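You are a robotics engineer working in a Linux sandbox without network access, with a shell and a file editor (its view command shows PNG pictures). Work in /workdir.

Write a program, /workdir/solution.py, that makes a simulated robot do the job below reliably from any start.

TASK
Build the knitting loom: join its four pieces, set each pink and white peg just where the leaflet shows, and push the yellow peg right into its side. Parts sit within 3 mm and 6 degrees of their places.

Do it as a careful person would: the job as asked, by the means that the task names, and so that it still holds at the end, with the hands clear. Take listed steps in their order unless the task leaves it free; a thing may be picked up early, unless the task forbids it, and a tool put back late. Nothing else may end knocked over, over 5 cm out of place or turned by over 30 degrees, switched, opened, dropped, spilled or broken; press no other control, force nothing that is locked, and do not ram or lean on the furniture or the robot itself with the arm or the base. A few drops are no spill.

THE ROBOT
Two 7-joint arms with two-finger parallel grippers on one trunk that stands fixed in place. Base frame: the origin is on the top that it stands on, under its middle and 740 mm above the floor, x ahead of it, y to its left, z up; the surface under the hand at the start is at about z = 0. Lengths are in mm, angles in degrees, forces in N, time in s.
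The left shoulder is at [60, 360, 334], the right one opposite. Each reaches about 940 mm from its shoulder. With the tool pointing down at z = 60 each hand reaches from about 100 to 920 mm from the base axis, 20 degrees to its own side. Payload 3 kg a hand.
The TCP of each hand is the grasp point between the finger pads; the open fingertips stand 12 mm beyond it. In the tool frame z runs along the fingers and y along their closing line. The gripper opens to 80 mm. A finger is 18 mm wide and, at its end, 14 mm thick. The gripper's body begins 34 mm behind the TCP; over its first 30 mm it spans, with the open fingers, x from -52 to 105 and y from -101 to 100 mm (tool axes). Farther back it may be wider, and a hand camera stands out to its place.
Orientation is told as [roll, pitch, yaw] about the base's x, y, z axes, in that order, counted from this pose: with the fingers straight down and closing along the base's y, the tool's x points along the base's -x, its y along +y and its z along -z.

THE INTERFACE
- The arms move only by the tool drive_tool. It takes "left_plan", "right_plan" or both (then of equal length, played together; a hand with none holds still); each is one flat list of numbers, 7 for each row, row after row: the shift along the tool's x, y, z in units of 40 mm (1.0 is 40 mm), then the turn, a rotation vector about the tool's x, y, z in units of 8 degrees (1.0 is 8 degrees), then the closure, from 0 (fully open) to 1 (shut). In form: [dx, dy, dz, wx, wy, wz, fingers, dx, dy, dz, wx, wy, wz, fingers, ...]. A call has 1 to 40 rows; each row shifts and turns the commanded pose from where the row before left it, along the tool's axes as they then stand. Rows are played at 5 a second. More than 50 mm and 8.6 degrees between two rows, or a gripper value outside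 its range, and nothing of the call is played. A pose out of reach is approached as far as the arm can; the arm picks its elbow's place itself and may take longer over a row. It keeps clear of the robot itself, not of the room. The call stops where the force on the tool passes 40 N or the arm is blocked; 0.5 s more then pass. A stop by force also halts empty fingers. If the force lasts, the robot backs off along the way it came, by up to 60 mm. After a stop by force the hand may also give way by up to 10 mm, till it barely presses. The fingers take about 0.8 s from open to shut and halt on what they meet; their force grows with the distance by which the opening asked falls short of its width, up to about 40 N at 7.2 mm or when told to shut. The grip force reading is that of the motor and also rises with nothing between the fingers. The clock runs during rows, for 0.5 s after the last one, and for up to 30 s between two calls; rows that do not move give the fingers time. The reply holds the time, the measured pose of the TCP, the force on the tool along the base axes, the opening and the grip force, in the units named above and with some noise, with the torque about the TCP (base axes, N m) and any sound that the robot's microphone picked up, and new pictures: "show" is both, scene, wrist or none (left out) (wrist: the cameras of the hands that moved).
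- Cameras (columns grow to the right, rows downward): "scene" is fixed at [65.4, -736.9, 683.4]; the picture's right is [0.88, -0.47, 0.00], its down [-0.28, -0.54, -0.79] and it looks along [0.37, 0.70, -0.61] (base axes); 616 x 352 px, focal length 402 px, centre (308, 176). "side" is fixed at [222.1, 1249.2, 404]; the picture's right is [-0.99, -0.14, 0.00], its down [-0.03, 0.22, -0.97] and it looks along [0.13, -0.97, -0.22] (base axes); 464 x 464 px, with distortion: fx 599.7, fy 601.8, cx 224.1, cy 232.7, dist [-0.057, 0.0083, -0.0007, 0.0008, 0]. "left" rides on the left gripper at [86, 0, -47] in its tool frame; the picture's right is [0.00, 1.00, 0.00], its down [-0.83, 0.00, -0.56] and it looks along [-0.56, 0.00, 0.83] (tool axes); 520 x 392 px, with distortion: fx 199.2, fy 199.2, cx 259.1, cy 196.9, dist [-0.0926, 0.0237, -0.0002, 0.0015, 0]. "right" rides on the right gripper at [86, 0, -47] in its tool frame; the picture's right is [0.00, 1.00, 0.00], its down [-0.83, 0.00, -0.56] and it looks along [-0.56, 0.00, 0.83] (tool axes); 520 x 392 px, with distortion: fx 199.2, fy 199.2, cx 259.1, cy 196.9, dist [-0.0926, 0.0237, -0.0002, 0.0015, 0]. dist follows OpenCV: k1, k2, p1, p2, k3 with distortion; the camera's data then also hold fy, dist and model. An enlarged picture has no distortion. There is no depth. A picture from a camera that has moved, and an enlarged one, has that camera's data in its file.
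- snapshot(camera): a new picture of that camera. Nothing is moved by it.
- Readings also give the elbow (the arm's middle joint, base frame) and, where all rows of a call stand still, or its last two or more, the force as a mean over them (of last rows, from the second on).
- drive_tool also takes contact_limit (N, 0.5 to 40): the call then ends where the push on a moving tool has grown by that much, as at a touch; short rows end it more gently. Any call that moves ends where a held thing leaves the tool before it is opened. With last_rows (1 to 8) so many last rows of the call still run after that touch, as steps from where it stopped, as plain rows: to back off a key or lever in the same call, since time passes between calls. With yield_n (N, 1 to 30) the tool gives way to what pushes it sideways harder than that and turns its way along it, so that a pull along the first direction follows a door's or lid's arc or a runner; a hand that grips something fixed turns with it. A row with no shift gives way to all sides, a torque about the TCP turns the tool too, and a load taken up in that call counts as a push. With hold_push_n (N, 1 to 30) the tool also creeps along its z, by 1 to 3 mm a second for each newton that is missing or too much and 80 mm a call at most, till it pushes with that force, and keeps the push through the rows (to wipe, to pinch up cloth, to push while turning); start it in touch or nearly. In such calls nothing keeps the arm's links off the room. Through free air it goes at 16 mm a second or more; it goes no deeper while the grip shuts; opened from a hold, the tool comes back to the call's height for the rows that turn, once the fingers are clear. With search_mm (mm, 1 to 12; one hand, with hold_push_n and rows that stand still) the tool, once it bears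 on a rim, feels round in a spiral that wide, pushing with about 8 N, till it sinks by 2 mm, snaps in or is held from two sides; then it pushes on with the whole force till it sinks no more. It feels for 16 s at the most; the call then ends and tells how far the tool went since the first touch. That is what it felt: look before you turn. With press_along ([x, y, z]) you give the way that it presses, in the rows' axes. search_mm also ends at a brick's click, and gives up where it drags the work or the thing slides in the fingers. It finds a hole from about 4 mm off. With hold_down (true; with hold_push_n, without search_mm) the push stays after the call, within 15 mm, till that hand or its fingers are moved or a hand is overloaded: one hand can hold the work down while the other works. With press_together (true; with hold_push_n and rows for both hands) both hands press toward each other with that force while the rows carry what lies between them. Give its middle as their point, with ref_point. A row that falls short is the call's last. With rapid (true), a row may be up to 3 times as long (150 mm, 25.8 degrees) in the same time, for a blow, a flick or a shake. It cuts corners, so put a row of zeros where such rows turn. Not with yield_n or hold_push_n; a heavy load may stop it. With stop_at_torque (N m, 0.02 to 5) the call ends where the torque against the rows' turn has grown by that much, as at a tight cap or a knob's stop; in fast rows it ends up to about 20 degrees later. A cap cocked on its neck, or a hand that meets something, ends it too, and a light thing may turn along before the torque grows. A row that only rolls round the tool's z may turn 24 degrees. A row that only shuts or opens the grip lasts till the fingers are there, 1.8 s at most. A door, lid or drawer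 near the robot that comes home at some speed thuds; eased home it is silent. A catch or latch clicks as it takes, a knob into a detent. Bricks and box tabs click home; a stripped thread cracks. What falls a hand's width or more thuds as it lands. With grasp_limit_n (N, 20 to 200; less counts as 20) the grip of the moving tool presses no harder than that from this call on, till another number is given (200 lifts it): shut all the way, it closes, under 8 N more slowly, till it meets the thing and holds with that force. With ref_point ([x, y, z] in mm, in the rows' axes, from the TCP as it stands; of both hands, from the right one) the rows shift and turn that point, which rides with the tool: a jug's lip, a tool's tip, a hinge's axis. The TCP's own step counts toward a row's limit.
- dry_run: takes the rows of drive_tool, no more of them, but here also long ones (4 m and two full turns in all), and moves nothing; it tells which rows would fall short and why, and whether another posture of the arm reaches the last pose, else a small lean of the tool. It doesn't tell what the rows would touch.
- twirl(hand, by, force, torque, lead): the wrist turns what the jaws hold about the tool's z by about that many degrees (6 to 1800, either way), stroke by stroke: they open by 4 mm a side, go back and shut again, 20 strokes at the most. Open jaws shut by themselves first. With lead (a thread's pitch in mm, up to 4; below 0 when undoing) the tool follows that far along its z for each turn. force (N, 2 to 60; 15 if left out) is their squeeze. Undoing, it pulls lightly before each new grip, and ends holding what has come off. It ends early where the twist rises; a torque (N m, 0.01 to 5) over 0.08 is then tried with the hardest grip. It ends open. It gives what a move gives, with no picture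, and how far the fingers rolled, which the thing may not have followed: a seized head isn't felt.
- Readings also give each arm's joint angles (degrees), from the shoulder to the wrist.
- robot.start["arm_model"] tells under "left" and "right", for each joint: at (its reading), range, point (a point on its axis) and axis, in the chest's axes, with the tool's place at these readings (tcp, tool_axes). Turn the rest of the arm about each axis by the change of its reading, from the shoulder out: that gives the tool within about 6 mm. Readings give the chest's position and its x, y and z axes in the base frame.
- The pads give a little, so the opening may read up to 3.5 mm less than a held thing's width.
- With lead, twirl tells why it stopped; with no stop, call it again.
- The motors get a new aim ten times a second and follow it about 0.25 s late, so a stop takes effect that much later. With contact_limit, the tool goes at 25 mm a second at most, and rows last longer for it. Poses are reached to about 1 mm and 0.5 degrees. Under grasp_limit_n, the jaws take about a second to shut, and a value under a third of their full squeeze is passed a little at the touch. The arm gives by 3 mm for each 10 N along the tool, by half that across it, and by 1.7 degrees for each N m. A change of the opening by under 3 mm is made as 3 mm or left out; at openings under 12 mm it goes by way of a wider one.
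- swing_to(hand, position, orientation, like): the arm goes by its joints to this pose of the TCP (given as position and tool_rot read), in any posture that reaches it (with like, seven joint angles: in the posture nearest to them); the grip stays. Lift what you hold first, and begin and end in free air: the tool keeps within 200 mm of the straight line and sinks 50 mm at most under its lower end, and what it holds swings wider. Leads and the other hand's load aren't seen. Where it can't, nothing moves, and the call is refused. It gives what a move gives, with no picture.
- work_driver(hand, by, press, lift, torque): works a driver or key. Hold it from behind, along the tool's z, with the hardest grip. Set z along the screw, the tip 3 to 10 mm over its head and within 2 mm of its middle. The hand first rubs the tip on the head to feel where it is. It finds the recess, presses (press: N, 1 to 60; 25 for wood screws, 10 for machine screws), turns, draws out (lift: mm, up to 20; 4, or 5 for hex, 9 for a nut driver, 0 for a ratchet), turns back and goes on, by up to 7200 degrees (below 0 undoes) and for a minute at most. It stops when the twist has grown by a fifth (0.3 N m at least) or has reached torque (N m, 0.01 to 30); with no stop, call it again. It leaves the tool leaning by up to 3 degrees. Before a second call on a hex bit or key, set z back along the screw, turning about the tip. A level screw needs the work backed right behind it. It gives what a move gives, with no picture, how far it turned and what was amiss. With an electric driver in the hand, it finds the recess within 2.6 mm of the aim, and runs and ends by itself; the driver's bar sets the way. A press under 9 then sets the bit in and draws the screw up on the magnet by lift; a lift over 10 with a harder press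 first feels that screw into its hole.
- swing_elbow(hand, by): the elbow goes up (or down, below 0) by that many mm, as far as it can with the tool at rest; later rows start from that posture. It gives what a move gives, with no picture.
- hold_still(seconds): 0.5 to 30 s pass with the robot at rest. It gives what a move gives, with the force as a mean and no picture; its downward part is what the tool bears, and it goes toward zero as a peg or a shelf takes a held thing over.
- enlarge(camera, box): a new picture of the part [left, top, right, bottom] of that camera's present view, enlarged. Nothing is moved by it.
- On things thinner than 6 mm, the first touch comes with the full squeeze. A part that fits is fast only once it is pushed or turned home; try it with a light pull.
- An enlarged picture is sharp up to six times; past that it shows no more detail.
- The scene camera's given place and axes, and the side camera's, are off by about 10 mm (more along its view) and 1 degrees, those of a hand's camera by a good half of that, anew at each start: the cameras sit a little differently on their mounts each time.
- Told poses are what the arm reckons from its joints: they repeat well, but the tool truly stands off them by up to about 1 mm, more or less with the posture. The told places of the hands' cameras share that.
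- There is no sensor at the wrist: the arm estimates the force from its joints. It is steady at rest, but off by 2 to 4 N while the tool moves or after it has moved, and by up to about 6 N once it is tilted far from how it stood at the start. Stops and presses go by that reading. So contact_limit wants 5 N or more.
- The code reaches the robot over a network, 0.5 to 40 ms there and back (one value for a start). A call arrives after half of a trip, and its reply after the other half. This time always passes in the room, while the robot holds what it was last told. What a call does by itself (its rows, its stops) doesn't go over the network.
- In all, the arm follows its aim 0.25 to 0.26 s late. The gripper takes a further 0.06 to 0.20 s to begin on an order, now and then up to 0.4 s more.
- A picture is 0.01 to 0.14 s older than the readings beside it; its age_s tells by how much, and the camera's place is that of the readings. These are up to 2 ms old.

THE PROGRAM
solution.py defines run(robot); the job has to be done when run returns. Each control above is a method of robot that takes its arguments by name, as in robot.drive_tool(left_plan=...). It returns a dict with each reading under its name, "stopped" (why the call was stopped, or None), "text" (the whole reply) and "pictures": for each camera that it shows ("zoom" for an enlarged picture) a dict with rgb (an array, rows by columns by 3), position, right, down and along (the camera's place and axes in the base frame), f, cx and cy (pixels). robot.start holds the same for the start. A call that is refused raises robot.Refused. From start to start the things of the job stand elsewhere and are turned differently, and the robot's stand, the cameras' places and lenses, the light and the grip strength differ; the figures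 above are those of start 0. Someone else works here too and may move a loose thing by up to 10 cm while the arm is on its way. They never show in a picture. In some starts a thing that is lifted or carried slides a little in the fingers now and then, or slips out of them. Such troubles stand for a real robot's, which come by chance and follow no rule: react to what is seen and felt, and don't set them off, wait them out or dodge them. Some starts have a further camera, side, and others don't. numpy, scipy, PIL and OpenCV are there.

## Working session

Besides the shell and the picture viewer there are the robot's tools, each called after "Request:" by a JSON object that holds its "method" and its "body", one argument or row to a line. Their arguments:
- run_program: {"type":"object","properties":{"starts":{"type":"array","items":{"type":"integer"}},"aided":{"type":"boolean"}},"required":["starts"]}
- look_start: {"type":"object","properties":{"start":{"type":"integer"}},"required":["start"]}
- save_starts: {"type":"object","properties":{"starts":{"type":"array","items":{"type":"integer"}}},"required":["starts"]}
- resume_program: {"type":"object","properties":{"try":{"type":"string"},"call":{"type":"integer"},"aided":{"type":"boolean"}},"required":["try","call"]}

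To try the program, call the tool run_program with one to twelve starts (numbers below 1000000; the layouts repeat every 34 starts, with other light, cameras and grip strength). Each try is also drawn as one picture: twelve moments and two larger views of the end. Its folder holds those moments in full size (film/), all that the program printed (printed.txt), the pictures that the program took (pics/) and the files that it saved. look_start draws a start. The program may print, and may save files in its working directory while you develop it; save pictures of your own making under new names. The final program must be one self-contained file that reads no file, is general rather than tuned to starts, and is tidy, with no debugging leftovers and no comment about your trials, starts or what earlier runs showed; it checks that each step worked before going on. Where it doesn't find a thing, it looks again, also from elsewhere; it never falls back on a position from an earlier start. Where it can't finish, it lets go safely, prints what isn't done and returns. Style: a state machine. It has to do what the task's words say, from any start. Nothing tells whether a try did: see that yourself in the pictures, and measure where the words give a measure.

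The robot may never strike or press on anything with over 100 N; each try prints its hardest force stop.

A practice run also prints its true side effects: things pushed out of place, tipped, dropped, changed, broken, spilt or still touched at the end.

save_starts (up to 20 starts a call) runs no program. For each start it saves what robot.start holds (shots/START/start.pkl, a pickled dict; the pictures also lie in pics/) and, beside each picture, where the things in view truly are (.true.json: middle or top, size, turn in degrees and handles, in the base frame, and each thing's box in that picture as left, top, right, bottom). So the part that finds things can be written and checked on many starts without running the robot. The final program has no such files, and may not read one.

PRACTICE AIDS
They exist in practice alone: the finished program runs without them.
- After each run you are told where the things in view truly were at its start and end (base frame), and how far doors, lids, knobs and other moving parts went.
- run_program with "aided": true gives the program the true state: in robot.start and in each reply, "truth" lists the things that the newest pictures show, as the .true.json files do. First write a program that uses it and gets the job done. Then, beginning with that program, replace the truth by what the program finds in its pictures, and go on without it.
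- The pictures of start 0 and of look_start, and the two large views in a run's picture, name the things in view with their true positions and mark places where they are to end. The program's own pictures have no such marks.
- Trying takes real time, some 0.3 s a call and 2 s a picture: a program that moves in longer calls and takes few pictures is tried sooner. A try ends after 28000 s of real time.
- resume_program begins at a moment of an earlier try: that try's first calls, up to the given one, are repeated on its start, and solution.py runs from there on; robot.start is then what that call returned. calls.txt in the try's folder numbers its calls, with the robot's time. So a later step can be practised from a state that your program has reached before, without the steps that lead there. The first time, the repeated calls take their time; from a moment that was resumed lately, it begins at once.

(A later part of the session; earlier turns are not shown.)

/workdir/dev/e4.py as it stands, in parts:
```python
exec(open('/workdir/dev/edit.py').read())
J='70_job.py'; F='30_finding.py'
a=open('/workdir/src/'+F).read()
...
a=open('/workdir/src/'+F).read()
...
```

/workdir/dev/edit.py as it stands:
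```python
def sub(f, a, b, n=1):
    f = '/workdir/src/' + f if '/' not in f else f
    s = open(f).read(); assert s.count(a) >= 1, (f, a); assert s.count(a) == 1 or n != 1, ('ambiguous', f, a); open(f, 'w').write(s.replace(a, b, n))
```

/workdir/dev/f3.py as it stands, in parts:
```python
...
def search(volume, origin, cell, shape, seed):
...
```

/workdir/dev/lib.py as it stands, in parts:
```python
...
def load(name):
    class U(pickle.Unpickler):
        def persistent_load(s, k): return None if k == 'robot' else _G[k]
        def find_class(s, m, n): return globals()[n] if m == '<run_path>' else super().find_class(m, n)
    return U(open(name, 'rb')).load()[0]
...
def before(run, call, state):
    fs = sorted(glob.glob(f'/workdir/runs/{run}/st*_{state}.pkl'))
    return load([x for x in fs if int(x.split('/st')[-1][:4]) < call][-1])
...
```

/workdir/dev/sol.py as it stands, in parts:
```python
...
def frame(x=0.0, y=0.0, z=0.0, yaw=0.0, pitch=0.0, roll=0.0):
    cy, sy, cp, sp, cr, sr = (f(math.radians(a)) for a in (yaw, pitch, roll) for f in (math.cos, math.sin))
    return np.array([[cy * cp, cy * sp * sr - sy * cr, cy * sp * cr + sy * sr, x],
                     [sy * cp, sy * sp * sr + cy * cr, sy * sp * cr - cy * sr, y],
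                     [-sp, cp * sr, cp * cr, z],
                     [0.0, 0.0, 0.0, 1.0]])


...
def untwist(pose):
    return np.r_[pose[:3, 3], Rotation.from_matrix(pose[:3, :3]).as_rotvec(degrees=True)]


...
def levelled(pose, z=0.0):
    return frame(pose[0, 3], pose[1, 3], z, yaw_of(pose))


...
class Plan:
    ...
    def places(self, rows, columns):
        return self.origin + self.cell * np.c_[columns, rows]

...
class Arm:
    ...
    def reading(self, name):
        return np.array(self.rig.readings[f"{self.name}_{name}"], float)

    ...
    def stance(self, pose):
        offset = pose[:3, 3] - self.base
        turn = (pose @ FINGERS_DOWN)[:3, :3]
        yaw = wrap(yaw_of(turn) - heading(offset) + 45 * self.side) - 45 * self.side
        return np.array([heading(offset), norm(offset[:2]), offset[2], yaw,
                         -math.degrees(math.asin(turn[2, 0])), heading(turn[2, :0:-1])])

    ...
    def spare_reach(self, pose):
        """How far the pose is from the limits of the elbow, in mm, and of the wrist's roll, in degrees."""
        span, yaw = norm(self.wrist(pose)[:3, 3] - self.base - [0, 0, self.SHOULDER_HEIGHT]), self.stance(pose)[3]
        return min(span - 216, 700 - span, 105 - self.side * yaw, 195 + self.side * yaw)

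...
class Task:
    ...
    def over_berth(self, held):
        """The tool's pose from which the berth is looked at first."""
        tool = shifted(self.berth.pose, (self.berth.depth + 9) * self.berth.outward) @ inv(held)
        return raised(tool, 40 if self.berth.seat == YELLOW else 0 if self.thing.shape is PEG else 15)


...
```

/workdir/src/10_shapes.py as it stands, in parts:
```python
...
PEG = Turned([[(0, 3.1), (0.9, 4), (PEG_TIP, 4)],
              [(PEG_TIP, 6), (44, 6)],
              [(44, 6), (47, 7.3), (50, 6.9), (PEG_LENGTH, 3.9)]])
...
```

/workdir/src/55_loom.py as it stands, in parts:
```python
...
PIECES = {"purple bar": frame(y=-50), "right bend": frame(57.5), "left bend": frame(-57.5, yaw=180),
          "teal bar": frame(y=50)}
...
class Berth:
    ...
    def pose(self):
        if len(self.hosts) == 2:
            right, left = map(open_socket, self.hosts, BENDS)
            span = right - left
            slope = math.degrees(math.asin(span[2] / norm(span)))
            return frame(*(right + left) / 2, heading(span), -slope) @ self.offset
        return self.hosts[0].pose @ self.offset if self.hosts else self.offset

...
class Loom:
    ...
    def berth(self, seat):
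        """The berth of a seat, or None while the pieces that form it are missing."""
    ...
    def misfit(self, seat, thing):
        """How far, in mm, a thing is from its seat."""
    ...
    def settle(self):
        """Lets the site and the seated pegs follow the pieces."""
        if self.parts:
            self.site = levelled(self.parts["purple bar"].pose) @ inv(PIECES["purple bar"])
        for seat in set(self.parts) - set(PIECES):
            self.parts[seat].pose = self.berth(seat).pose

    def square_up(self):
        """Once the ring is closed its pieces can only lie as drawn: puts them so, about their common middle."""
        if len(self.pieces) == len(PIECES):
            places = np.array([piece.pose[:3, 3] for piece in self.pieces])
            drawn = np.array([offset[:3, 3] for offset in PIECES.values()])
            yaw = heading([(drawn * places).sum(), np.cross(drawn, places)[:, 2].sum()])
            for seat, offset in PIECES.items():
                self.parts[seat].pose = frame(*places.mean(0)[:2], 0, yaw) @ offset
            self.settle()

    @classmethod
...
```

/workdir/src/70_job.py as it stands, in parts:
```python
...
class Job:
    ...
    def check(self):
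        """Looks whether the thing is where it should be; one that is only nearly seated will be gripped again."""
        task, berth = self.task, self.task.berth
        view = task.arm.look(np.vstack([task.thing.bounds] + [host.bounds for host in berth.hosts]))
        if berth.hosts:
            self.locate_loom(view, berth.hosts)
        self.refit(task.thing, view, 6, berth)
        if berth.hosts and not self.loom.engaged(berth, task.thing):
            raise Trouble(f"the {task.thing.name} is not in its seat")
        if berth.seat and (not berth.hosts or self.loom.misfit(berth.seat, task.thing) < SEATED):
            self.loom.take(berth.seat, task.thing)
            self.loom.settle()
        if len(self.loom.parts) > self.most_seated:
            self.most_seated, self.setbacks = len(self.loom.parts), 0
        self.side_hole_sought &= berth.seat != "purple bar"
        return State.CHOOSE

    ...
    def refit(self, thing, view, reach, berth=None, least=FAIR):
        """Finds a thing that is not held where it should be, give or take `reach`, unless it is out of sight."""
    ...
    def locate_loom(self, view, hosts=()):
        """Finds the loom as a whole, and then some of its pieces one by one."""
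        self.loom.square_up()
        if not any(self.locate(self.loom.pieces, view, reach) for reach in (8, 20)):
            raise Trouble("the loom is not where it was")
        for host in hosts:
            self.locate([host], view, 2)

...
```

View /tmp/a.png

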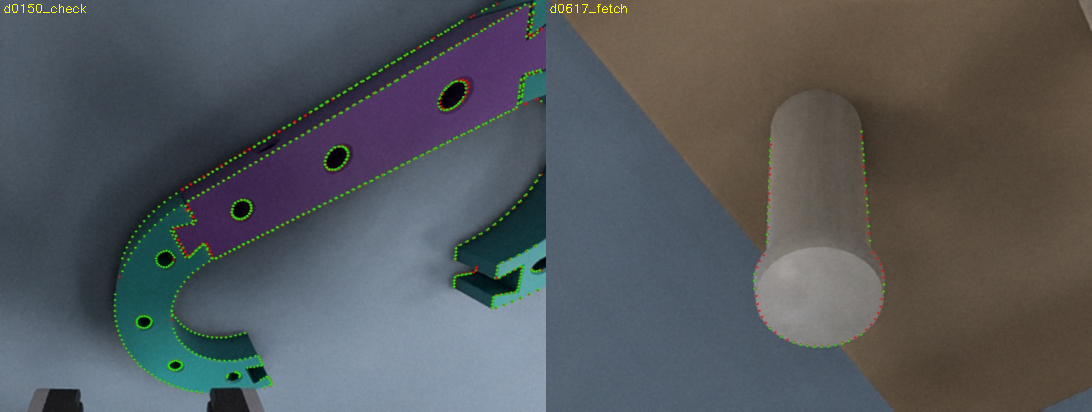

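```bash
cd /workdir && python3 - <<'E'
exec(open('dev/edit.py').read())
sub('55_loom.py', '''        """Once the ring is closed its pieces can only lie as drawn: puts them so, about their common middle."""
        if len(self.pieces) == len(PIECES):
''', '''        """Lays the pieces level; once the ring is closed they can only lie as drawn, about their common middle."""
        for piece in self.pieces:
            piece.pose = levelled(piece.pose)
        if len(self.pieces) == len(PIECES):
''')
sub('55_loom.py', '''                self.parts[seat].pose = frame(*places.mean(0)[:2], 0, yaw) @ offset
            self.settle()
''', '''                self.parts[seat].pose = frame(*places.mean(0)[:2], 0, yaw) @ offset
        self.settle()
''')
sub('70_job.py', '''            self.locate_loom(view, berth.hosts)
        self.refit(task.thing, view, 6, berth)
''', '''            self.locate_loom(view, berth.hosts)
        if task.thing.shape is not PEG:
            self.loom.square_up()
        self.refit(task.thing, view, 6, berth)
''')
E
bash dev/build.sh dev/tail.py
cat > dev/g3.py <<'E'
exec(open('/workdir/dev/lib.py').read())
run='058_start179'
j=before(run,151,'choose'); j.task=j.history[-1]; t=j.task
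print(j.loom.misfit('right bend',t.thing), j.loom.berth('right bend').pose[:3,3])
j.loom.square_up(); print(j.loom.misfit('right bend',t.thing))
E
python3 dev/g3.py; for r in 170 171 173 174 176 177 180; do python3 dev/sum.py 058_start$r | grep -E "==|!!|ee|yellow peg|gap|ok [2-9]|ok 1\.[7-9]|e$" | cut -c1-150; done; python3 dev/y3.py 058_start170 058_start171 058_start173 058_start174 058_start176 058_start177 058_start179 058_start180
```

```text
2.7896373063087636 [389.53 228.45  -2.18]
0.6936097015232343
== 058_start170
 132 left bend l c0.2 L-0/0 e ok 1.98
 165 teal bar l c0.5 L-0/0 (gap 0.5)e ok 0.62
 617 yellow peg l c3.9 L-0/-0 e ok 1.59
== 058_start171
 159 teal bar l c0.2 L-0/0 (gap -0.11)e ok 1.13
 532 yellow peg l c4.0 L-0/-0 e ok 1.18
== 058_start173
 104 right bend l c1.0 L-0/-0 e ok 1.7
 156 left bend l c0.4 L-0/0 e ok 1.83
 191 teal bar l c0.9 L-0/-0 (gap 1.38)e(gap 0.79)e ok 0.56
 650 yellow peg r c5.1 L-0/0 e ok 1.17
== 058_start174
 140 teal bar r c0.1 L-0/0 (gap 0.71)e ok 0.88
 527 yellow peg r c3.9 L0/-0 e ok 1.41
== 058_start176
   !! ! 181 drive_tool stopped in row 8 (right hand): the held thing left the tool; the commanded pose is now the  [
   !! CARRY call 178 TROUBLE the right hand did not arrive: stopped in row 8 (right hand): the held thing left the tool; the commanded pose is now the
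 235 teal bar r c1.4 L15/15 (gap 0.21)e ok 0.52
 627 yellow peg r c3.8 L2/-0 e ok 1.55
== 058_start177
 183 teal bar l c0.2 L-0/0 (gap -0.44)e ok 0.47
 616 yellow peg r c3.8 L-0/-0 e ok 1.49
== 058_start180
 186 teal bar l c0.1 L-0/0 (gap 0.08)e ok 0.58
 552 yellow peg r c3.8 L0/-0 e ok 1.05
058_start170 1.0 [ 0.24 -0.14  0.26] eye [-185.   75.   83.]
058_start171 0.99 [ 0.04 -0.04  0.35] eye [-176.   69.   72.]
058_start173 1.0 [-0.43 -0.99  1.21] eye [-196.   77.   98.]
058_start174 1.0 [ 0.26 -0.14  0.24] eye [-188.   70.   81.]
058_start176 1.0 [0.08 0.02 0.41] eye [-198.   74.   92.]
058_start177 0.99 [ 0.37 -0.01  0.05] eye [-194.   82.   91.]
058_start179 1.0 [ 0.47 -0.08  0.15] eye [-201.   78.   85.]
058_start180 1.0 [ 0.26 -0.05  0.22] eye [-190.   69.   78.]
```

Request:
{"method": "run_program", "body": {
  "starts": [181,182,183,184,185,186,187,188]
}}

```text
start 181: the program ran to its end; ended at 805 s after 606 calls; force stops 0; side effects: none; picture: runs/059_start181/film.png
truly, at the start (base frame, mm): knitting loom bar middle [345.0, -493.0, 11.0], turned 168.0 degrees; knitting loom bar middle [424.0, -210.0, 11.0], turned 49.0 degrees; knitting loom bend middle [197.0, -258.0, 11.0], turned 151.0 degrees; knitting loom bend middle [353.0, -358.0, 11.0], turned 176.0 degrees; loom peg middle [267.0, -86.0, 26.0], turned -19.0 degrees; loom peg middle [326.0, -40.0, 36.0], turned -117.0 degrees; loom peg middle [385.0, -21.0, 36.0], turned -117.0 degrees; loom peg middle [366.0, -60.0, 36.0], turned -117.0 degrees; loom peg middle [425.0, -41.0, 36.0], turned -117.0 degrees; loom peg middle [383.0, -125.0, 6.0], turned 155.0 degrees; loom peg middle [464.0, -60.0, 36.0], turned -117.0 degrees; loom peg middle [126.0, -509.0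, 26.0], turned -82.0 degrees; loom peg middle [132.0, -668.0, 26.0], turned 108.0 degrees; loom peg middle [313.0, -608.0, 36.0], turned -90.0 degrees; loom peg middle [361.0, -732.0, 26.0], turned -175.0 degrees; loom peg middle [357.0, -608.0, 36.0], turned -90.0 degrees
truly, at the end (base frame, mm): knitting loom bar middle [380.0, 172.0, 11.0], turned -61.0 degrees; knitting loom bar middle [468.0, 220.0, 11.0], turned 119.0 degrees; knitting loom bend middle [380.0, 274.0, 11.0], turned 119.0 degrees; knitting loom bend middle [468.0, 117.0, 11.0], turned -61.0 degrees; loom peg middle [362.0, 205.0, 34.0], turned 22.0 degrees; loom peg middle [427.0, 285.0, 34.0], turned -89.0 degrees; loom peg middle [468.0, 220.0, 34.0], turned -90.0 degrees; loom peg middle [502.0, 151.0, 34.0], turned -94.0 degrees; loom peg middle [457.0, 96.0, 34.0], turned -109.0 degrees; loom peg middle [356.0, 276.0, 34.0], turned -94.0 degrees; loom peg middle [399.0, 139.0, 34.0], turned -103.0 degrees; loom peg middle [390.0, 295.0, 34.0], turned -52.0 degrees; loom peg middle [491.0, 115.0, 34.0], turned -135.0 degrees; loom peg middle [346.0, 240.0, 34.0], turned 12.0 degrees; loom peg middle [449.0, 253.0, 34.0], turned -57.0 degrees; loom peg middle [421.0, 107.0, 34.0], turned 31.0 degrees
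The loom is built.
tasks 22 setbacks 0 calls 606 clock 804.7 real 1172

start 182: the program ran to its end; ended at 790 s after 581 calls; force stops 0; side effects: none; picture: runs/059_start182/film.png
truly, at the start (base frame, mm): knitting loom bar middle [305.0, -325.0, 11.0], turned 8.0 degrees; knitting loom bar middle [287.0, -504.0, 11.0], turned 53.0 degrees; knitting loom bend middle [363.0, -241.0, 11.0], turned -97.0 degrees; knitting loom bend middle [111.0, -560.0, 11.0], turned 138.0 degrees; loom peg middle [221.0, -28.0, 26.0], turned -27.0 degrees; loom peg middle [156.0, -220.0, 26.0], turned 90.0 degrees; loom peg middle [243.0, 9.0, 26.0], turned -133.0 degrees; loom peg middle [313.0, -132.0, 36.0], turned -90.0 degrees; loom peg middle [316.0, -18.0, 26.0], turned -10.0 degrees; loom peg middle [369.0, -173.0, 26.0], turned 163.0 degrees; loom peg middle [401.0, -88.0, 36.0], turned -90.0 degrees; loom peg middle [280.0, -614.0, 26.0], turned 91.0 degrees; loom peg middle [149.0, -699.0, 26.0], turned -131.0 degrees; loom peg middle [313.0, -708.0, 36.0], turned -90.0 degrees; loom peg middle [271.0, -837.0, 26.0], turned 103.0 degrees; loom peg middle [357.0, -708.0, 36.0], turned -90.0 degrees
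truly, at the end (base frame, mm): knitting loom bar middle [379.0, 152.0, 11.0], turned -75.0 degrees; knitting loom bar middle [475.0, 177.0, 11.0], turned 105.0 degrees; knitting loom bend middle [450.0, 78.0, 11.0], turned -76.0 degrees; knitting loom bend middle [403.0, 252.0, 11.0], turned 105.0 degrees; loom peg middle [369.0, 189.0, 34.0], turned -32.0 degrees; loom peg middle [475.0, 178.0, 34.0], turned 140.0 degrees; loom peg middle [451.0, 251.0, 34.0], turned -131.0 degrees; loom peg middle [435.0, 60.0, 34.0], turned -91.0 degrees; loom peg middle [491.0, 103.0, 34.0], turned -24.0 degrees; loom peg middle [381.0, 260.0, 34.0], turned 157.0 degrees; loom peg middle [388.0, 116.0, 34.0], turned -64.0 degrees; loom peg middle [378.0, 152.0, 34.0], turned -168.0 degrees; loom peg middle [485.0, 141.0, 34.0], turned -9.0 degrees; loom peg middle [362.0, 227.0, 34.0], turned 12.0 degrees; loom peg middle [471.0, 70.0, 34.0], turned -154.0 degrees; loom peg middle [402.0, 80.0, 34.0], turned 56.0 degrees
The loom is built.
tasks 21 setbacks 0 calls 581 clock 790.2 real 1130

start 183: the program ran to its end; ended at 873 s after 708 calls; force stops 0; side effects: none; picture: runs/059_start183/film.png
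truly, at the start (base frame, mm): knitting loom bar middle [244.0, 139.0, 11.0], turned -111.0 degrees; knitting loom bar middle [165.0, -36.0, 11.0], turned 46.0 degrees; knitting loom bend middle [421.0, 51.0, 11.0], turned -14.0 degrees; knitting loom bend middle [368.0, 239.0, 11.0], turned 173.0 degrees; loom peg middle [263.0, 342.0, 26.0], turned 26.0 degrees; loom peg middle [288.0, 390.0, 36.0], turned -85.0 degrees; loom peg middle [327.0, 438.0, 36.0], turned -85.0 degrees; loom peg middle [331.0, 394.0, 36.0], turned -85.0 degrees; loom peg middle [371.0, 442.0, 36.0], turned -85.0 degrees; loom peg middle [375.0, 398.0, 36.0], turned -85.0 degrees; loom peg middle [415.0, 446.0, 36.0], turned -85.0 degrees; loom peg middle [144.0, -147.0, 26.0], turned 134.0 degrees; loom peg middle [77.0, -184.0, 26.0], turned -149.0 degrees; loom peg middle [226.0, -152.0, 26.0], turned -159.0 degrees; loom peg middle [304.0, -314.0, 26.0], turned -101.0 degrees; loom peg middle [357.0, -208.0, 36.0], turned -90.0 degrees
truly, at the end (base frame, mm): knitting loom bar middle [335.0, 150.0, 11.0], turned -90.0 degrees; knitting loom bar middle [435.0, 150.0, 11.0], turned 91.0 degrees; knitting loom bend middle [386.0, 60.0, 11.0], turned -90.0 degrees; knitting loom bend middle [384.0, 239.0, 11.0], turned 90.0 degrees; loom peg middle [336.0, 112.0, 34.0], turned -33.0 degrees; loom peg middle [431.0, 226.0, 34.0], turned -135.0 degrees; loom peg middle [335.0, 188.0, 34.0], turned 178.0 degrees; loom peg middle [365.0, 253.0, 34.0], turned -135.0 degrees; loom peg middle [366.0, 46.0, 34.0], turned -132.0 degrees; loom peg middle [432.0, 73.0, 34.0], turned -106.0 degrees; loom peg middle [435.0, 149.0, 34.0], turned -133.0 degrees; loom peg middle [435.0, 187.0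, 34.0], turned -175.0 degrees; loom peg middle [338.0, 226.0, 34.0], turned -162.0 degrees; loom peg middle [336.0, 150.0, 34.0], turned -110.0 degrees; loom peg middle [403.0, 253.0, 34.0], turned -43.0 degrees; loom peg middle [405.0, 46.0, 34.0], turned -164.0 degrees
call 369 SEAT: the pink peg did not go home
call 451 SEAT: the pink peg did not go home
The loom is built.
tasks 21 setbacks 2 calls 708 clock 873.2 real 1318

start 184: the program ran to its end; ended at 1026 s after 772 calls; force stops 0; side effects: none; picture: runs/059_start184/film.png
truly, at the start (base frame, mm): knitting loom bar middle [117.0, -179.0, 11.0], turned 71.0 degrees; knitting loom bar middle [239.0, -461.0, 11.0], turned -114.0 degrees; knitting loom bend middle [330.0, -187.0, 11.0], turned -98.0 degrees; knitting loom bend middle [437.0, -360.0, 11.0], turned -43.0 degrees; loom peg middle [182.0, -6.0, 26.0], turned 63.0 degrees; loom peg middle [308.0, -12.0, 36.0], turned -80.0 degrees; loom peg middle [343.0, 38.0, 36.0], turned -80.0 degrees; loom peg middle [351.0, -5.0, 36.0], turned -80.0 degrees; loom peg middle [387.0, 46.0, 36.0], turned -80.0 degrees; loom peg middle [453.0, -112.0, 26.0], turned 44.0 degrees; loom peg middle [430.0, 54.0, 36.0], turned -80.0 degrees; loom peg middle [186.0, -608.0, 6.0], turned 86.0 degrees; loom peg middle [107.0, -677.0, 26.0], turned 150.0 degrees; loom peg middle [283.0, -546.0, 6.0], turned 175.0 degrees; loom peg middle [278.0, -634.0, 36.0], turned -91.0 degrees; loom peg middle [338.0, -451.0, 26.0], turned -77.0 degrees
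truly, at the end (base frame, mm): knitting loom bar middle [378.0, 175.0, 11.0], turned 45.0 degrees; knitting loom bar middle [309.0, 246.0, 11.0], turned 45.0 degrees; knitting loom bend middle [280.0, 147.0, 11.0], turned -135.0 degrees; knitting loom bend middle [408.0, 273.0, 11.0], turned 44.0 degrees; loom peg middle [366.0, 297.0, 34.0], turned -49.0 degrees; loom peg middle [284.0, 124.0, 34.0], turned -112.0 degrees; loom peg middle [309.0, 247.0, 34.0], turned -57.0 degrees; loom peg middle [257.0, 190.0, 34.0], turned -57.0 degrees; loom peg middle [351.0, 148.0, 34.0], turned 78.0 degrees; loom peg middle [405.0, 201.0, 34.0], turned -102.0 degrees; loom peg middle [336.0, 273.0, 34.0], turned -57.0 degrees; loom peg middle [378.0, 175.0, 34.0], turned -70.0 degrees; loom peg middle [404.0, 297.0, 34.0], turned -118.0 degrees; loom peg middle [282.0, 220.0, 34.0], turned 26.0 degrees; loom peg middle [321.0, 124.0, 34.0], turned -36.0 degrees; loom peg middle [430.0, 231.0, 34.0], turned 10.0 degrees
call 163 CARRY: the right hand did not arrive: stopped in row 4 (right hand): the held thing left the tool; the commanded pose is now the measured one
call 653 CARRY: the right hand did not arrive: out of reach
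The loom is built.
tasks 25 setbacks 2 calls 772 clock 1026.5 real 1385

start 185: the program ran to its end; ended at 747 s after 587 calls; force stops 0; side effects: none; picture: runs/059_start185/film.png
truly, at the start (base frame, mm): knitting loom bar middle [200.0, -12.0, 11.0], turned -5.0 degrees; knitting loom bar middle [361.0, 25.0, 11.0], turned -9.0 degrees; knitting loom bend middle [269.0, 124.0, 11.0], turned -99.0 degrees; knitting loom bend middle [272.0, -136.0, 11.0], turned 152.0 degrees; loom peg middle [205.0, 272.0, 26.0], turned 60.0 degrees; loom peg middle [290.0, 295.0, 36.0], turned -108.0 degrees; loom peg middle [346.0, 323.0, 36.0], turned -108.0 degrees; loom peg middle [332.0, 281.0, 36.0], turned -108.0 degrees; loom peg middle [388.0, 310.0, 36.0], turned -108.0 degrees; loom peg middle [374.0, 268.0, 36.0], turned -108.0 degrees; loom peg middle [429.0, 297.0, 36.0], turned -108.0 degrees; loom peg middle [170.0, -182.0, 26.0], turned 157.0 degrees; loom peg middle [206.0, -254.0, 26.0], turned -172.0 degrees; loom peg middle [313.0, -308.0, 36.0], turned -90.0 degrees; loom peg middle [313.0, -352.0, 36.0], turned -90.0 degrees; loom peg middle [318.0, -261.0, 26.0], turned 20.0 degrees
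truly, at the end (base frame, mm): knitting loom bar middle [393.0, 556.0, 11.0], turned -87.0 degrees; knitting loom bar middle [493.0, 560.0, 11.0], turned -87.0 degrees; knitting loom bend middle [438.0, 648.0, 11.0], turned 93.0 degrees; knitting loom bend middle [448.0, 469.0, 11.0], turned -88.0 degrees; loom peg middle [396.0, 518.0, 34.0], turned 73.0 degrees; loom peg middle [418.0, 661.0, 34.0], turned -66.0 degrees; loom peg middle [493.0, 561.0, 34.0], turned -119.0 degrees; loom peg middle [391.0, 594.0, 34.0], turned -55.0 degrees; loom peg middle [493.0, 484.0, 34.0], turned -60.0 degrees; loom peg middle [485.0, 637.0, 34.0], turned -53.0 degrees; loom peg middle [429.0, 454.0, 34.0], turned -77.0 degrees; loom peg middle [393.0, 632.0, 34.0], turned -39.0 degrees; loom peg middle [467.0, 456.0, 34.0], turned -144.0 degrees; loom peg middle [401.0, 480.0, 34.0], turned -30.0 degrees; loom peg middle [393.0, 556.0, 34.0], turned 94.0 degrees; loom peg middle [456.0, 663.0, 34.0], turned 82.0 degrees
The loom is built.
tasks 19 setbacks 0 calls 587 clock 746.7 real 1106

start 186: the program ran to its end; ended at 761 s after 577 calls; force stops 0; side effects: none; picture: runs/059_start186/film.png
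truly, at the start (base frame, mm): knitting loom bar middle [304.0, -456.0, 11.0], turned 144.0 degrees; knitting loom bar middle [394.0, -272.0, 11.0], turned -170.0 degrees; knitting loom bend middle [203.0, -250.0, 11.0], turned -90.0 degrees; knitting loom bend middle [152.0, -483.0, 11.0], turned 86.0 degrees; loom peg middle [190.0, -82.0, 36.0], turned -113.0 degrees; loom peg middle [462.0, -71.0, 26.0], turned 67.0 degrees; loom peg middle [230.0, -100.0, 36.0], turned -113.0 degrees; loom peg middle [288.0, -77.0, 36.0], turned -113.0 degrees; loom peg middle [271.0, -117.0, 36.0], turned -113.0 degrees; loom peg middle [387.0, -96.0, 26.0], turned 140.0 degrees; loom peg middle [216.0, -574.0, 26.0], turned 112.0 degrees; loom peg middle [125.0, -670.0, 26.0], turned 58.0 degrees; loom peg middle [326.0, -602.0, 36.0], turned -80.0 degrees; loom peg middle [194.0, -661.0, 26.0], turned 77.0 degrees; loom peg middle [369.0, -594.0, 36.0], turned -80.0 degrees; loom peg middle [377.0, -638.0, 36.0], turned -80.0 degrees
truly, at the end (base frame, mm): knitting loom bar middle [407.0, 138.0, 11.0], turned 74.0 degrees; knitting loom bar middle [311.0, 166.0, 11.0], turned -106.0 degrees; knitting loom bend middle [334.0, 65.0, 11.0], turned -106.0 degrees; knitting loom bend middle [383.0, 238.0, 11.0], turned 73.0 degrees; loom peg middle [349.0, 47.0, 34.0], turned 70.0 degrees; loom peg middle [311.0, 166.0, 34.0], turned -101.0 degrees; loom peg middle [406.0, 246.0, 34.0], turned 93.0 degrees; loom peg middle [336.0, 239.0, 34.0], turned -61.0 degrees; loom peg middle [294.0, 91.0, 34.0], turned -108.0 degrees; loom peg middle [397.0, 101.0, 34.0], turned -103.0 degrees; loom peg middle [417.0, 174.0, 34.0], turned -155.0 degrees; loom peg middle [369.0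, 257.0, 34.0], turned 171.0 degrees; loom peg middle [321.0, 202.0, 34.0], turned -155.0 degrees; loom peg middle [424.0, 212.0, 34.0], turned 30.0 degrees; loom peg middle [383.0, 65.0, 34.0], turned -177.0 degrees; loom peg middle [312.0, 57.0, 34.0], turned 45.0 degrees
The loom is built.
tasks 20 setbacks 0 calls 577 clock 760.5 real 1101

start 187: the program ran to its end; ended at 842 s after 629 calls; force stops 0; side effects: none; picture: runs/059_start187/film.png
truly, at the start (base frame, mm): knitting loom bar middle [149.0, 201.0, 11.0], turned 82.0 degrees; knitting loom bar middle [506.0, 309.0, 11.0], turned 151.0 degrees; knitting loom bend middle [158.0, -6.0, 11.0], turned -113.0 degrees; knitting loom bend middle [282.0, -145.0, 11.0], turned 108.0 degrees; loom peg middle [371.0, 403.0, 26.0], turned -178.0 degrees; loom peg middle [269.0, 268.0, 36.0], turned -90.0 degrees; loom peg middle [313.0, 312.0, 36.0], turned -90.0 degrees; loom peg middle [313.0, 268.0, 36.0], turned -90.0 degrees; loom peg middle [357.0, 312.0, 36.0], turned -90.0 degrees; loom peg middle [424.0, 167.0, 26.0], turned -24.0 degrees; loom peg middle [401.0, 312.0, 36.0], turned -90.0 degrees; loom peg middle [191.0, -233.0, 26.0], turned -117.0 degrees; loom peg middle [276.0, -235.0, 26.0], turned -62.0 degrees; loom peg middle [416.0, -222.0, 26.0], turned 160.0 degrees; loom peg middle [308.0, -391.0, 26.0], turned -90.0 degrees; loom peg middle [482.0, -183.0, 26.0], turned -122.0 degrees
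truly, at the end (base frame, mm): knitting loom bar middle [404.0, 545.0, 11.0], turned -74.0 degrees; knitting loom bar middle [501.0, 570.0, 11.0], turned 106.0 degrees; knitting loom bend middle [428.0, 644.0, 11.0], turned 106.0 degrees; knitting loom bend middle [476.0, 471.0, 11.0], turned -75.0 degrees; loom peg middle [476.0, 643.0, 34.0], turned 165.0 degrees; loom peg middle [406.0, 652.0, 34.0], turned -27.0 degrees; loom peg middle [500.0, 571.0, 34.0], turned -2.0 degrees; loom peg middle [415.0, 508.0, 34.0], turned -58.0 degrees; loom peg middle [461.0, 453.0, 34.0], turned -90.0 degrees; loom peg middle [517.0, 495.0, 34.0], turned 16.0 degrees; loom peg middle [394.0, 581.0, 34.0], turned -51.0 degrees; loom peg middle [511.0, 534.0, 34.0], turned -171.0 degrees; loom peg middle [428.0, 472.0, 34.0], turned 4.0 degrees; loom peg middle [443.0, 662.0, 34.0], turned -118.0 degrees; loom peg middle [498.0, 462.0, 34.0], turned 29.0 degrees; loom peg middle [404.0, 545.0, 34.0], turned -128.0 degrees
call 65 FETCH: the left hand did not arrive: stopped in row 4 (left hand): the force on the tool changed by as much as was asked; the commanded pose now lies on the row's line, as far along as the tool got
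The loom is built.
tasks 21 setbacks 1 calls 629 clock 841.6 real 1185

start 188: the program ran to its end; ended at 884 s after 634 calls; force stops 0; side effects: none; picture: runs/059_start188/film.png
truly, at the start (base frame, mm): knitting loom bar middle [296.0, -262.0, 11.0], turned -140.0 degrees; knitting loom bar middle [426.0, -333.0, 11.0], turned -89.0 degrees; knitting loom bend middle [174.0, -126.0, 11.0], turned -10.0 degrees; knitting loom bend middle [303.0, -485.0, 11.0], turned 80.0 degrees; loom peg middle [301.0, -127.0, 26.0], turned 7.0 degrees; loom peg middle [273.0, -175.0, 26.0], turned -54.0 degrees; loom peg middle [289.0, 65.0, 36.0], turned -99.0 degrees; loom peg middle [283.0, 21.0, 36.0], turned -99.0 degrees; loom peg middle [333.0, 58.0, 36.0], turned -99.0 degrees; loom peg middle [389.0, -46.0, 26.0], turned -87.0 degrees; loom peg middle [376.0, 52.0, 36.0], turned -99.0 degrees; loom peg middle [196.0, -462.0, 26.0], turned -144.0 degrees; loom peg middle [164.0, -686.0, 36.0], turned -101.0 degrees; loom peg middle [167.0, -573.0, 26.0], turned 46.0 degrees; loom peg middle [208.0, -694.0, 36.0], turned -101.0 degrees; loom peg middle [365.0, -578.0, 26.0], turned 18.0 degrees
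truly, at the end (base frame, mm): knitting loom bar middle [452.0, 244.0, 11.0], turned 135.0 degrees; knitting loom bar middle [381.0, 174.0, 11.0], turned 135.0 degrees; knitting loom bend middle [480.0, 146.0, 11.0], turned -45.0 degrees; knitting loom bend middle [353.0, 273.0, 11.0], turned 135.0 degrees; loom peg middle [381.0, 175.0, 34.0], turned 22.0 degrees; loom peg middle [439.0, 123.0, 34.0], turned -11.0 degrees; loom peg middle [330.0, 231.0, 34.0], turned -101.0 degrees; loom peg middle [479.0, 217.0, 34.0], turned -70.0 degrees; loom peg middle [503.0, 150.0, 34.0], turned -97.0 degrees; loom peg middle [425.0, 271.0, 34.0], turned -73.0 degrees; loom peg middle [358.0, 296.0, 34.0], turned -92.0 degrees; loom peg middle [330.0, 269.0, 34.0], turned 95.0 degrees; loom peg middle [504.0, 188.0, 34.0], turned 60.0 degrees; loom peg middle [396.0, 296.0, 34.0], turned -118.0 degrees; loom peg middle [476.0, 123.0, 34.0], turned -23.0 degrees; loom peg middle [408.0, 148.0, 34.0], turned 123.0 degrees
The loom is built.
tasks 23 setbacks 0 calls 634 clock 884.0 real 1232
```

```bash
cd /workdir; python3 - <<'E'
import re
def blk(run,call,pat=None,n=40):
    L=open(f'/workdir/runs/{run}/log.txt').read().split('\nCHOOSE call ')
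    b=[x for x in L[1:] if int(x.split()[0])<call][-1]
    print(run,'\n'.join([l[:190] for l in b.splitlines() if not pat or re.search(pat,l)][:n]))
blk('059_start183',369,r'task|meas|!|TROUBLE|T pink r (3|6) |seated')
blk('059_start183',451,r'task|meas|!|TROUBLE|T pink r (3|6) |seated')
blk('059_start184',653,n=12)
blk('059_start187',65,n=7)
E
grep -A1 -E "^CHOOSE" runs/059_start187/log.txt | grep task | head -2 | cut -c1-200;  python3 dev/sum.py 059_start184 | tail -12 | cut -c1-120; sed -n '650,656p' runs/059_start184/calls.txt
```

```text
059_start183   task pink peg [287. 390.  11.] -> pink peg 6 [424. 227.   8.] left cost 4.47 pick [  8. 229.  45. -16.  30.  -0.] put [-20. 387.  42. -40.  30.   0.]
      fit 350 T pink r 6 q 1.0 n 67 [-0.91 -0.36  0.18] [0.18 0.39 0.  ]
      fit 353 T pink r 3 q 1.0 n 83 [ 0.34 -0.09 -0.27] [-0.01 -0.03 -0.  ]
    meas [-1.37 -0.71 19.23 -0.01  0.26 -0.25] F [-1.   0.3  0.9] w 11.4
    meas [ 0.41  0.03 16.28 -0.01  0.19  0.41] F [-1.4  0.7  0.4] w 11.4
    meas [-0.42  0.12  5.43  0.02  0.1   0.38] F [-0.9  1.   1.5] w 11.4
    meas [-0.56  0.23  5.62 -0.2  -0.09  0.62] F [-0.9  1.   1.5] w 11.4
    ! 364 drive_tool stopped in row 5 (left hand): the force on the tool changed by as much as was asked; the c  [([424.1, 226.4, 44.1], [-1.5, 1.9, 2.2])]
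    meas [-0.49  0.22  1.61 -0.09  0.21  0.61] F [-1.5  1.9  2.2] w 11.4
    ! 366 drive_tool stopped in row 2 (left hand): the force on the tool changed by as much as was asked; the c  [([424.2, 226.4, 44.1], [-1.4, 2.0, 1.9])]
    meas [-0.72  0.07  1.61 -0.25  0.33  0.71] F [-1.4  2.   1.9] w 11.4
    ! 368 drive_tool stopped in row 2 (left hand): the force on the tool changed by as much as was asked; the c  [([424.1, 226.2, 44.1], [-1.9, 2.1, 2.3])]
    meas [-0.54 -0.13  1.7  -0.12  0.1   0.58] F [-1.9  2.1  2.3] w 11.4
  TROUBLE the pink peg did not go home
      fit 371 T pink r 3 q 0.39 n 83 [-0.37 -0.93  0.99] [-1.34  1.71  6.79]
      fit 371 T pink r 3 q 0.32 n 88 [1.3  4.34 1.22] [3.92 5.19 3.03]
      fit 371 T pink r 3 q 0.13 n 86 [ 2.07 -3.38  0.82] [-0.75  1.06 -0.01]
  found {'purple_f': 1, 'wood_f': 3, 'teal_f': 3, 'pink': 7, 'white': 7, 'yellow': 1} lying 0 seated 10 MB 441
059_start183   task pink peg [262. 342.   2.] -> pink peg 2 [327. 113.   8.] left cost 5.81 pick [ -5. 203.  36.  34.  40.  -0.] put [-43. 364.  42.  13.  40.   0.]
      fit 428 T pink r 6 q 0.98 n 60 [ 0.1  -0.34  0.05] [0.27 0.35 0.  ]
      fit 431 T pink r 3 q 0.99 n 85 [ 0.59  0.18 -0.42] [ 0.02 -0.15 -0.  ]
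    meas [ 0.5   0.42 18.06  1.13  0.51 -0.34] F [-1.5  1.9  1.2] w 11.4
    meas [-1.57  1.02 17.27  0.6   1.53  0.33] F [-1.1  1.7  1. ] w 11.4
    meas [-0.84  0.14 17.64  0.38  0.3  -0.17] F [-0.9  1.8 -0.1] w 11.4
    meas [-0.1  -0.2  15.81 -0.43 -0.21 -0.43] F [-1.   1.9  0.3] w 11.4
    meas [-0.41 -0.07  6.08  0.06  0.2  -0.65] F [-1.6  1.7  1.1] w 11.4
    meas [-0.35 -0.14  5.87  0.16  0.11 -0.64] F [-1.6  1.7  1.1] w 11.4
    ! 446 drive_tool stopped in row 5 (left hand): the force on the tool changed by as much as was asked; the c  [([328.7, 112.8, 43.5], [-1.0, 2.1, 1.5])]
    meas [-0.38 -0.13  2.11  0.07  0.   -0.77] F [-1.   2.1  1.5] w 11.4
    ! 448 drive_tool stopped in row 3 (left hand): the force on the tool changed by as much as was asked; the c  [([328.8, 112.8, 43.5], [-0.8, 2.1, 1.6])]
    meas [-0.41 -0.05  1.93  0.1   0.07 -0.7 ] F [-0.8  2.1  1.6] w 11.4
    ! 450 drive_tool stopped in row 3 (left hand): the force on the tool changed by as much as was asked; the c  [([328.9, 112.7, 43.5], [-0.8, 1.7, 1.5])]
    meas [-0.42 -0.18  2.13  0.08  0.05 -0.72] F [-0.8  1.7  1.5] w 11.4
  TROUBLE the pink peg did not go home
      fit 453 T pink r 3 q 0.89 n 73 [-0.33 -0.03  0.4 ] [-1.01  0.05  0.87]
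      fit 453 T pink r 3 q 0.13 n 61 [0.57 0.69 0.86] [ 2.99 -1.05  2.5 ]
      fit 453 T pink r 3 q 0.09 n 70 [ 0.5  -2.39  0.29] [ 0.12 -2.88  0.1 ]
  found {'wood_f': 3, 'teal_f': 3, 'purple_f': 1, 'pink': 7, 'white': 7, 'yellow': 1} lying 0 seated 11 MB 444
059_start184 643 clock 850.4 real 1233
  task white peg [ 150. -735.   -0.] -> white peg 4 [339. 272.   8.] right cost 2.13 pick [-77. 386.  34.  31.  15.   0.] put [ 66. 691.  42. -37.  15.   0.]
FETCH call 644 clock 850.4 real 1234
      fit 647 T white r 6 q 0.98 n 88 [ 0.64 -0.24  0.28] [ 0.05  0.17 -0.  ]
      fit 650 T white r 3 q 0.86 n 115 [-0.14  0.34 -0.18] [-0.01 -0.03 -0.  ]
CARRY call 651 clock 859.7 real 1240
  TROUBLE the right hand did not arrive: out of reach
RECOVER call 653 clock 868.8 real 1246
      fit 657 T white r 3 q 0.91 n 116 [-0.12  0.01 -0.27] [ 0.45 -0.06 -1.53]
      fit 657 T white r 3 q 0.04 n 112 [-1.25  2.66  0.96] [ 0.03 -1.65  0.19]
      fit 657 T white r 3 q 0.04 n 92 [-0.06 -0.42 -0.45] [-1.47 -2.18  0.33]
SURVEY call 659 clock 884.8 real 1257
059_start187 57 clock 71.7 real 305
  task purple bar [150. 201.   0.] -> purple bar [402. 542.   0.] left cost 4.85 pick [-68. 221.  17. -30.  30.   0.] put [ 34. 400.  17.  71.  30.   0.]
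FETCH call 60 clock 103.9 real 318
      fit 63 P purple r 6 q 0.72 n 212 [-6.12 -3.48  0.02] [-0.24  0.06 -0.13]
      fit 63 P purple r 6 q 0.73 n 212 [-0.01  0.03 -0.04] [-0.25  0.06  0.02]
    ! 65 drive_tool stopped in row 4 (left hand): the force on the tool changed by as much as was asked; the c  [([138.1, 152.2, 36.8], [-1.1, -0.9, 3.9])]
  TROUBLE the left hand did not arrive: stopped in row 4 (left hand): the force on the tool changed by as much as was asked; the commanded pose now lies on the row's line, as far along as th
  task purple bar [150. 201.   0.] -> purple bar [402. 542.   0.] left cost 4.85 pick [-68. 221.  17. -30.  30.   0.] put [ 34. 400.  17.  71.  30.   0.]
  task purple bar [ 95. 159.   0.] -> spot [345.  30.   0.] right cost 5.91 pick [ 86. 539.  14.  -6.  -0.   0.] put [ 55. 498.  14.  35.  -0.   0.]
 539 white peg 7 r c2.1 L15/15 e ok 0.45
 570 white peg>spot r c2.2 L48/-40 
 586 white peg 3 r c0.5 L0/0 e ok 0.57
 610 white peg>spot r c7.5 L30/30 
 627 white peg>spot r c3.4 L48/-40 
 643 white peg 4 r c2.1 L15/15 
   !! CARRY call 651 TROUBLE the right hand did not arrive: out of reach
   found {'wood_f': 3, 'purple_f': 1, 'teal_f': 3, 'pink': 7, 'white': 7, 'yellow': 1} lying 0 seated 17 MB 443
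 710 white peg 4 r c2.8 L-0/-0 e ok 0.53
 738 yellow peg r c3.9 L-0/-0 e ok 1.43
INSPECT call 763 clock 1006.7 real 1375
PARK call 770 clock 1019.5 real 1383
650 858.5 s enlarge
651 859.7 s drive_tool
652 868.1 s drive_tool
653 868.8 s drive_tool
654 876.5 s drive_tool
655 881.5 s drive_tool
656 882.4 s drive_tool
```

```bash
cd /workdir && cat > dev/g4.py <<'E'
exec(open('/workdir/dev/lib.py').read())
for f in sys.argv[1:]:
    j=load(f); t=j.task; a=t.arm
    print(j.rig.readings['text'][:700]); print([k for k in j.rig.readings])
    g=t.over_berth(j.held); print('goal',a.stance(g),'at',a.stance(a.pose), a.spare_reach(g), untwist(inv(a.pose)@g))
    print(a.reading('joint angles'), j.rig.readings['arm_model'][a.name]['range'])
E
python3 dev/g4.py runs/059_start184/st0653_recover.pkl; grep -l "out of reach" runs/0[45]*/log.txt
```

```text
clock: 868.8
left_position: [-5.4, 732.1, 390.5]
left_tool_rot: [0.1, 24.9, 100.1]
left_wrist_force: [-1.2, -1.1, -0.4]
left_wrist_torque: [0.12, -0.19, -0.17]
left_gripper_width: 24.3
left_grasp_force: 0.1
left_joint angles: [-95.3, -15.6, -4.2, 124.3, -0.8, 96.1, 1.1]
left_elbow: [55.0, 354.0, 660.9]
right_position: [251.9, 75.3, 117.6]
right_tool_rot: [0.0, 15.0, 28.7]
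right_wrist_force: [0.4, -1.7, -1.0]
right_wrist_torque: [0.07, 0.25, -0.08]
right_gripper_width: 11.2
right_grasp_force: 37.1
right_joint angles: [163.6, -90.9, -91.4, 126.7, -76.7, 91.6, 81.8]
right_elbow: [386.1, -370.0, 327.2]
right hand out of reach, approached as far as the arm can: row 1 (row 1: joint 1 at its end (1
['stopped', 'text', 'clock', 'left_position', 'left_tool_rot', 'left_wrist_force', 'left_wrist_torque', 'left_gripper_width', 'left_grasp_force', 'left_joint angles', 'left_elbow', 'right_position', 'right_tool_rot', 'right_wrist_force', 'right_wrist_torque', 'right_gripper_width', 'right_grasp_force', 'right_joint angles', 'right_elbow', 'chest position', 'chest axes', 'arm_model', "right joints allow a turn about the tool's z of", "left joints allow a turn about the tool's z of", 'left_mean force', 'right_mean force', '1.96 times; it has an f, cx and cy of its own', '1.97 times; it has an f, cx and cy of its own', '1.98 times; it has an f, cx and cy of its own', '3.62 times; it has an f, cx and cy of its own', '2.27 times; it has an f, cx and cy of its own', '1.78 times; it has an f, cx and cy of its own', '2.24 times; it has an f, cx and cy of its own', '3.65 times; it has an f, cx and cy of its own', '2.25 times; it has an f, cx and cy of its own', '1.69 times; it has an f, cx and cy of its own', '0.96 times; it has an f, cx and cy of its own', '1.65 times; it has an f, cx and cy of its own', '1.63 times; it has an f, cx and cy of its own', '1.64 times; it has an f, cx and cy of its own', '1.47 times; it has an f, cx and cy of its own', '1.46 times; it has an f, cx and cy of its own', 'stopped in row 11 (left hand)', '1.33 times; it has an f, cx and cy of its own', '1.26 times; it has an f, cx and cy of its own', '2.43 times; it has an f, cx and cy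 of its own', '1.83 times; it has an f, cx and cy of its own', '1.02 times; it has an f, cx and cy of its own', '2.00 times; it has an f, cx and cy of its own', '1.99 times; it has an f, cx and cy of its own', '1.79 times; it has an f, cx and cy of its own', '1.57 times; it has an f, cx and cy of its own', '1.38 times; it has an f, cx and cy of its own', '2.28 times; it has an f, cx and cy of its own', '1.31 times; it has an f, cx and cy of its own', 'stopped in row 4 (right hand)', '2.20 times; it has an f, cx and cy of its own', '1.35 times; it has an f, cx and cy of its own', '1.36 times; it has an f, cx and cy of its own', '2.19 times; it has an f, cx and cy of its own', '1.90 times; it has an f, cx and cy of its own', '1.93 times; it has an f, cx and cy of its own', '1.84 times; it has an f, cx and cy of its own', '1.82 times; it has an f, cx and cy of its own', '1.80 times; it has an f, cx and cy of its own', '1.61 times; it has an f, cx and cy of its own', '1.62 times; it has an f, cx and cy of its own', '1.40 times; it has an f, cx and cy of its own', '1.27 times; it has an f, cx and cy of its own', '5.95 times; it has an f, cx and cy of its own', '3.39 times; it has an f, cx and cy of its own', '2.32 times; it has an f, cx and cy of its own', '2.36 times; it has an f, cx and cy of its own', '2.48 times; it has an f, cx and cy of its own', '2.56 times; it has an f, cx and cy of its own', '3.42 times; it has an f, cx and cy of its own', '3.40 times; it has an f, cx and cy of its own', '5.94 times; it has an f, cx and cy of its own', '2.62 times; it has an f, cx and cy of its own', '1.16 times; it has an f, cx and cy of its own', '1.74 times; it has an f, cx and cy of its own', 'stopped in row 5 (left hand)', '1.88 times; it has an f, cx and cy of its own', '2.60 times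; it has an f, cx and cy of its own', '2.09 times; it has an f, cx and cy of its own', '2.57 times; it has an f, cx and cy of its own', '1.89 times; it has an f, cx and cy of its own', '2.52 times; it has an f, cx and cy of its own', '2.95 times; it has an f, cx and cy of its own', '2.59 times; it has an f, cx and cy of its own', '1.76 times; it has an f, cx and cy of its own', '1.77 times; it has an f, cx and cy of its own', '1.87 times; it has an f, cx and cy of its own', '3.43 times; it has an f, cx and cy of its own', '1.23 times; it has an f, cx and cy of its own', '2.26 times; it has an f, cx and cy of its own', '2.38 times; it has an f, cx and cy of its own', '2.37 times; it has an f, cx and cy of its own', '2.46 times; it has an f, cx and cy of its own', '3.44 times; it has an f, cx and cy of its own', '2.03 times; it has an f, cx and cy of its own', '2.29 times; it has an f, cx and cy of its own', '2.34 times; it has an f, cx and cy of its own', '2.53 times; it has an f, cx and cy of its own', '3.29 times; it has an f, cx and cy of its own', '2.12 times; it has an f, cx and cy of its own', '2.35 times; it has an f, cx and cy of its own', '3.32 times; it has an f, cx and cy of its own', '3.28 times; it has an f, cx and cy of its own', '2.31 times; it has an f, cx and cy of its own', '2.30 times; it has an f, cx and cy of its own', '2.44 times; it has an f, cx and cy of its own', 'stopped in row 5 (right hand)', '2.51 times; it has an f, cx and cy of its own', '3.37 times; it has an f, cx and cy of its own', '3.03 times; it has an f, cx and cy of its own', '1.68 times; it has an f, cx and cy of its own', '3.38 times; it has an f, cx and cy of its own', '2.64 times; it has an f, cx and cy of its own', '2.39 times; it has an f, cx and cy of its own', '2.58 times; it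 has an f, cx and cy of its own', '3.25 times; it has an f, cx and cy of its own', '3.45 times; it has an f, cx and cy of its own', '2.33 times; it has an f, cx and cy of its own', '3.34 times; it has an f, cx and cy of its own', '5.93 times; it has an f, cx and cy of its own', '3.95 times; it has an f, cx and cy of its own', '2.18 times; it has an f, cx and cy of its own', '2.47 times; it has an f, cx and cy of its own', '2.45 times; it has an f, cx and cy of its own', 'stopped in row 7 (right hand)', 'the right tool went since the first touch', '3.92 times; it has an f, cx and cy of its own', '3.35 times; it has an f, cx and cy of its own', '5.25 times; it has an f, cx and cy of its own', '3.22 times; it has an f, cx and cy of its own', '3.23 times; it has an f, cx and cy of its own', '3.21 times; it has an f, cx and cy of its own', '4.26 times; it has an f, cx and cy of its own', '1.66 times; it has an f, cx and cy of its own', '2.49 times; it has an f, cx and cy of its own', '2.55 times; it has an f, cx and cy of its own', '3.54 times; it has an f, cx and cy of its own', '2.74 times; it has an f, cx and cy of its own', '5.45 times; it has an f, cx and cy of its own', '5.40 times; it has an f, cx and cy of its own', '5.21 times; it has an f, cx and cy of its own', '3.24 times; it has an f, cx and cy of its own', '4.28 times; it has an f, cx and cy of its own', 'right hand out of reach, approached as far as the arm can']
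goal [ 66.16 690.64  64.51 -37.15  15.14  -0.01] at [ 66.21 475.72 117.6  -37.51  15.     0.  ] 49.431615200322085 [-178.79  130.36    7.06    0.09    0.14   -0.3 ]
[163.6 -90.9 -91.4 126.7 -76.7  91.6  81.8] [[-164.0, 164.0], [-99.0, 99.0], [-164.0, 164.0], [6.0, 174.0], [-164.0, 164.0], [-33.0, 179.0], [-209.0, 119.0]]
runs/051_start134/log.txt
runs/059_start184/log.txt
```

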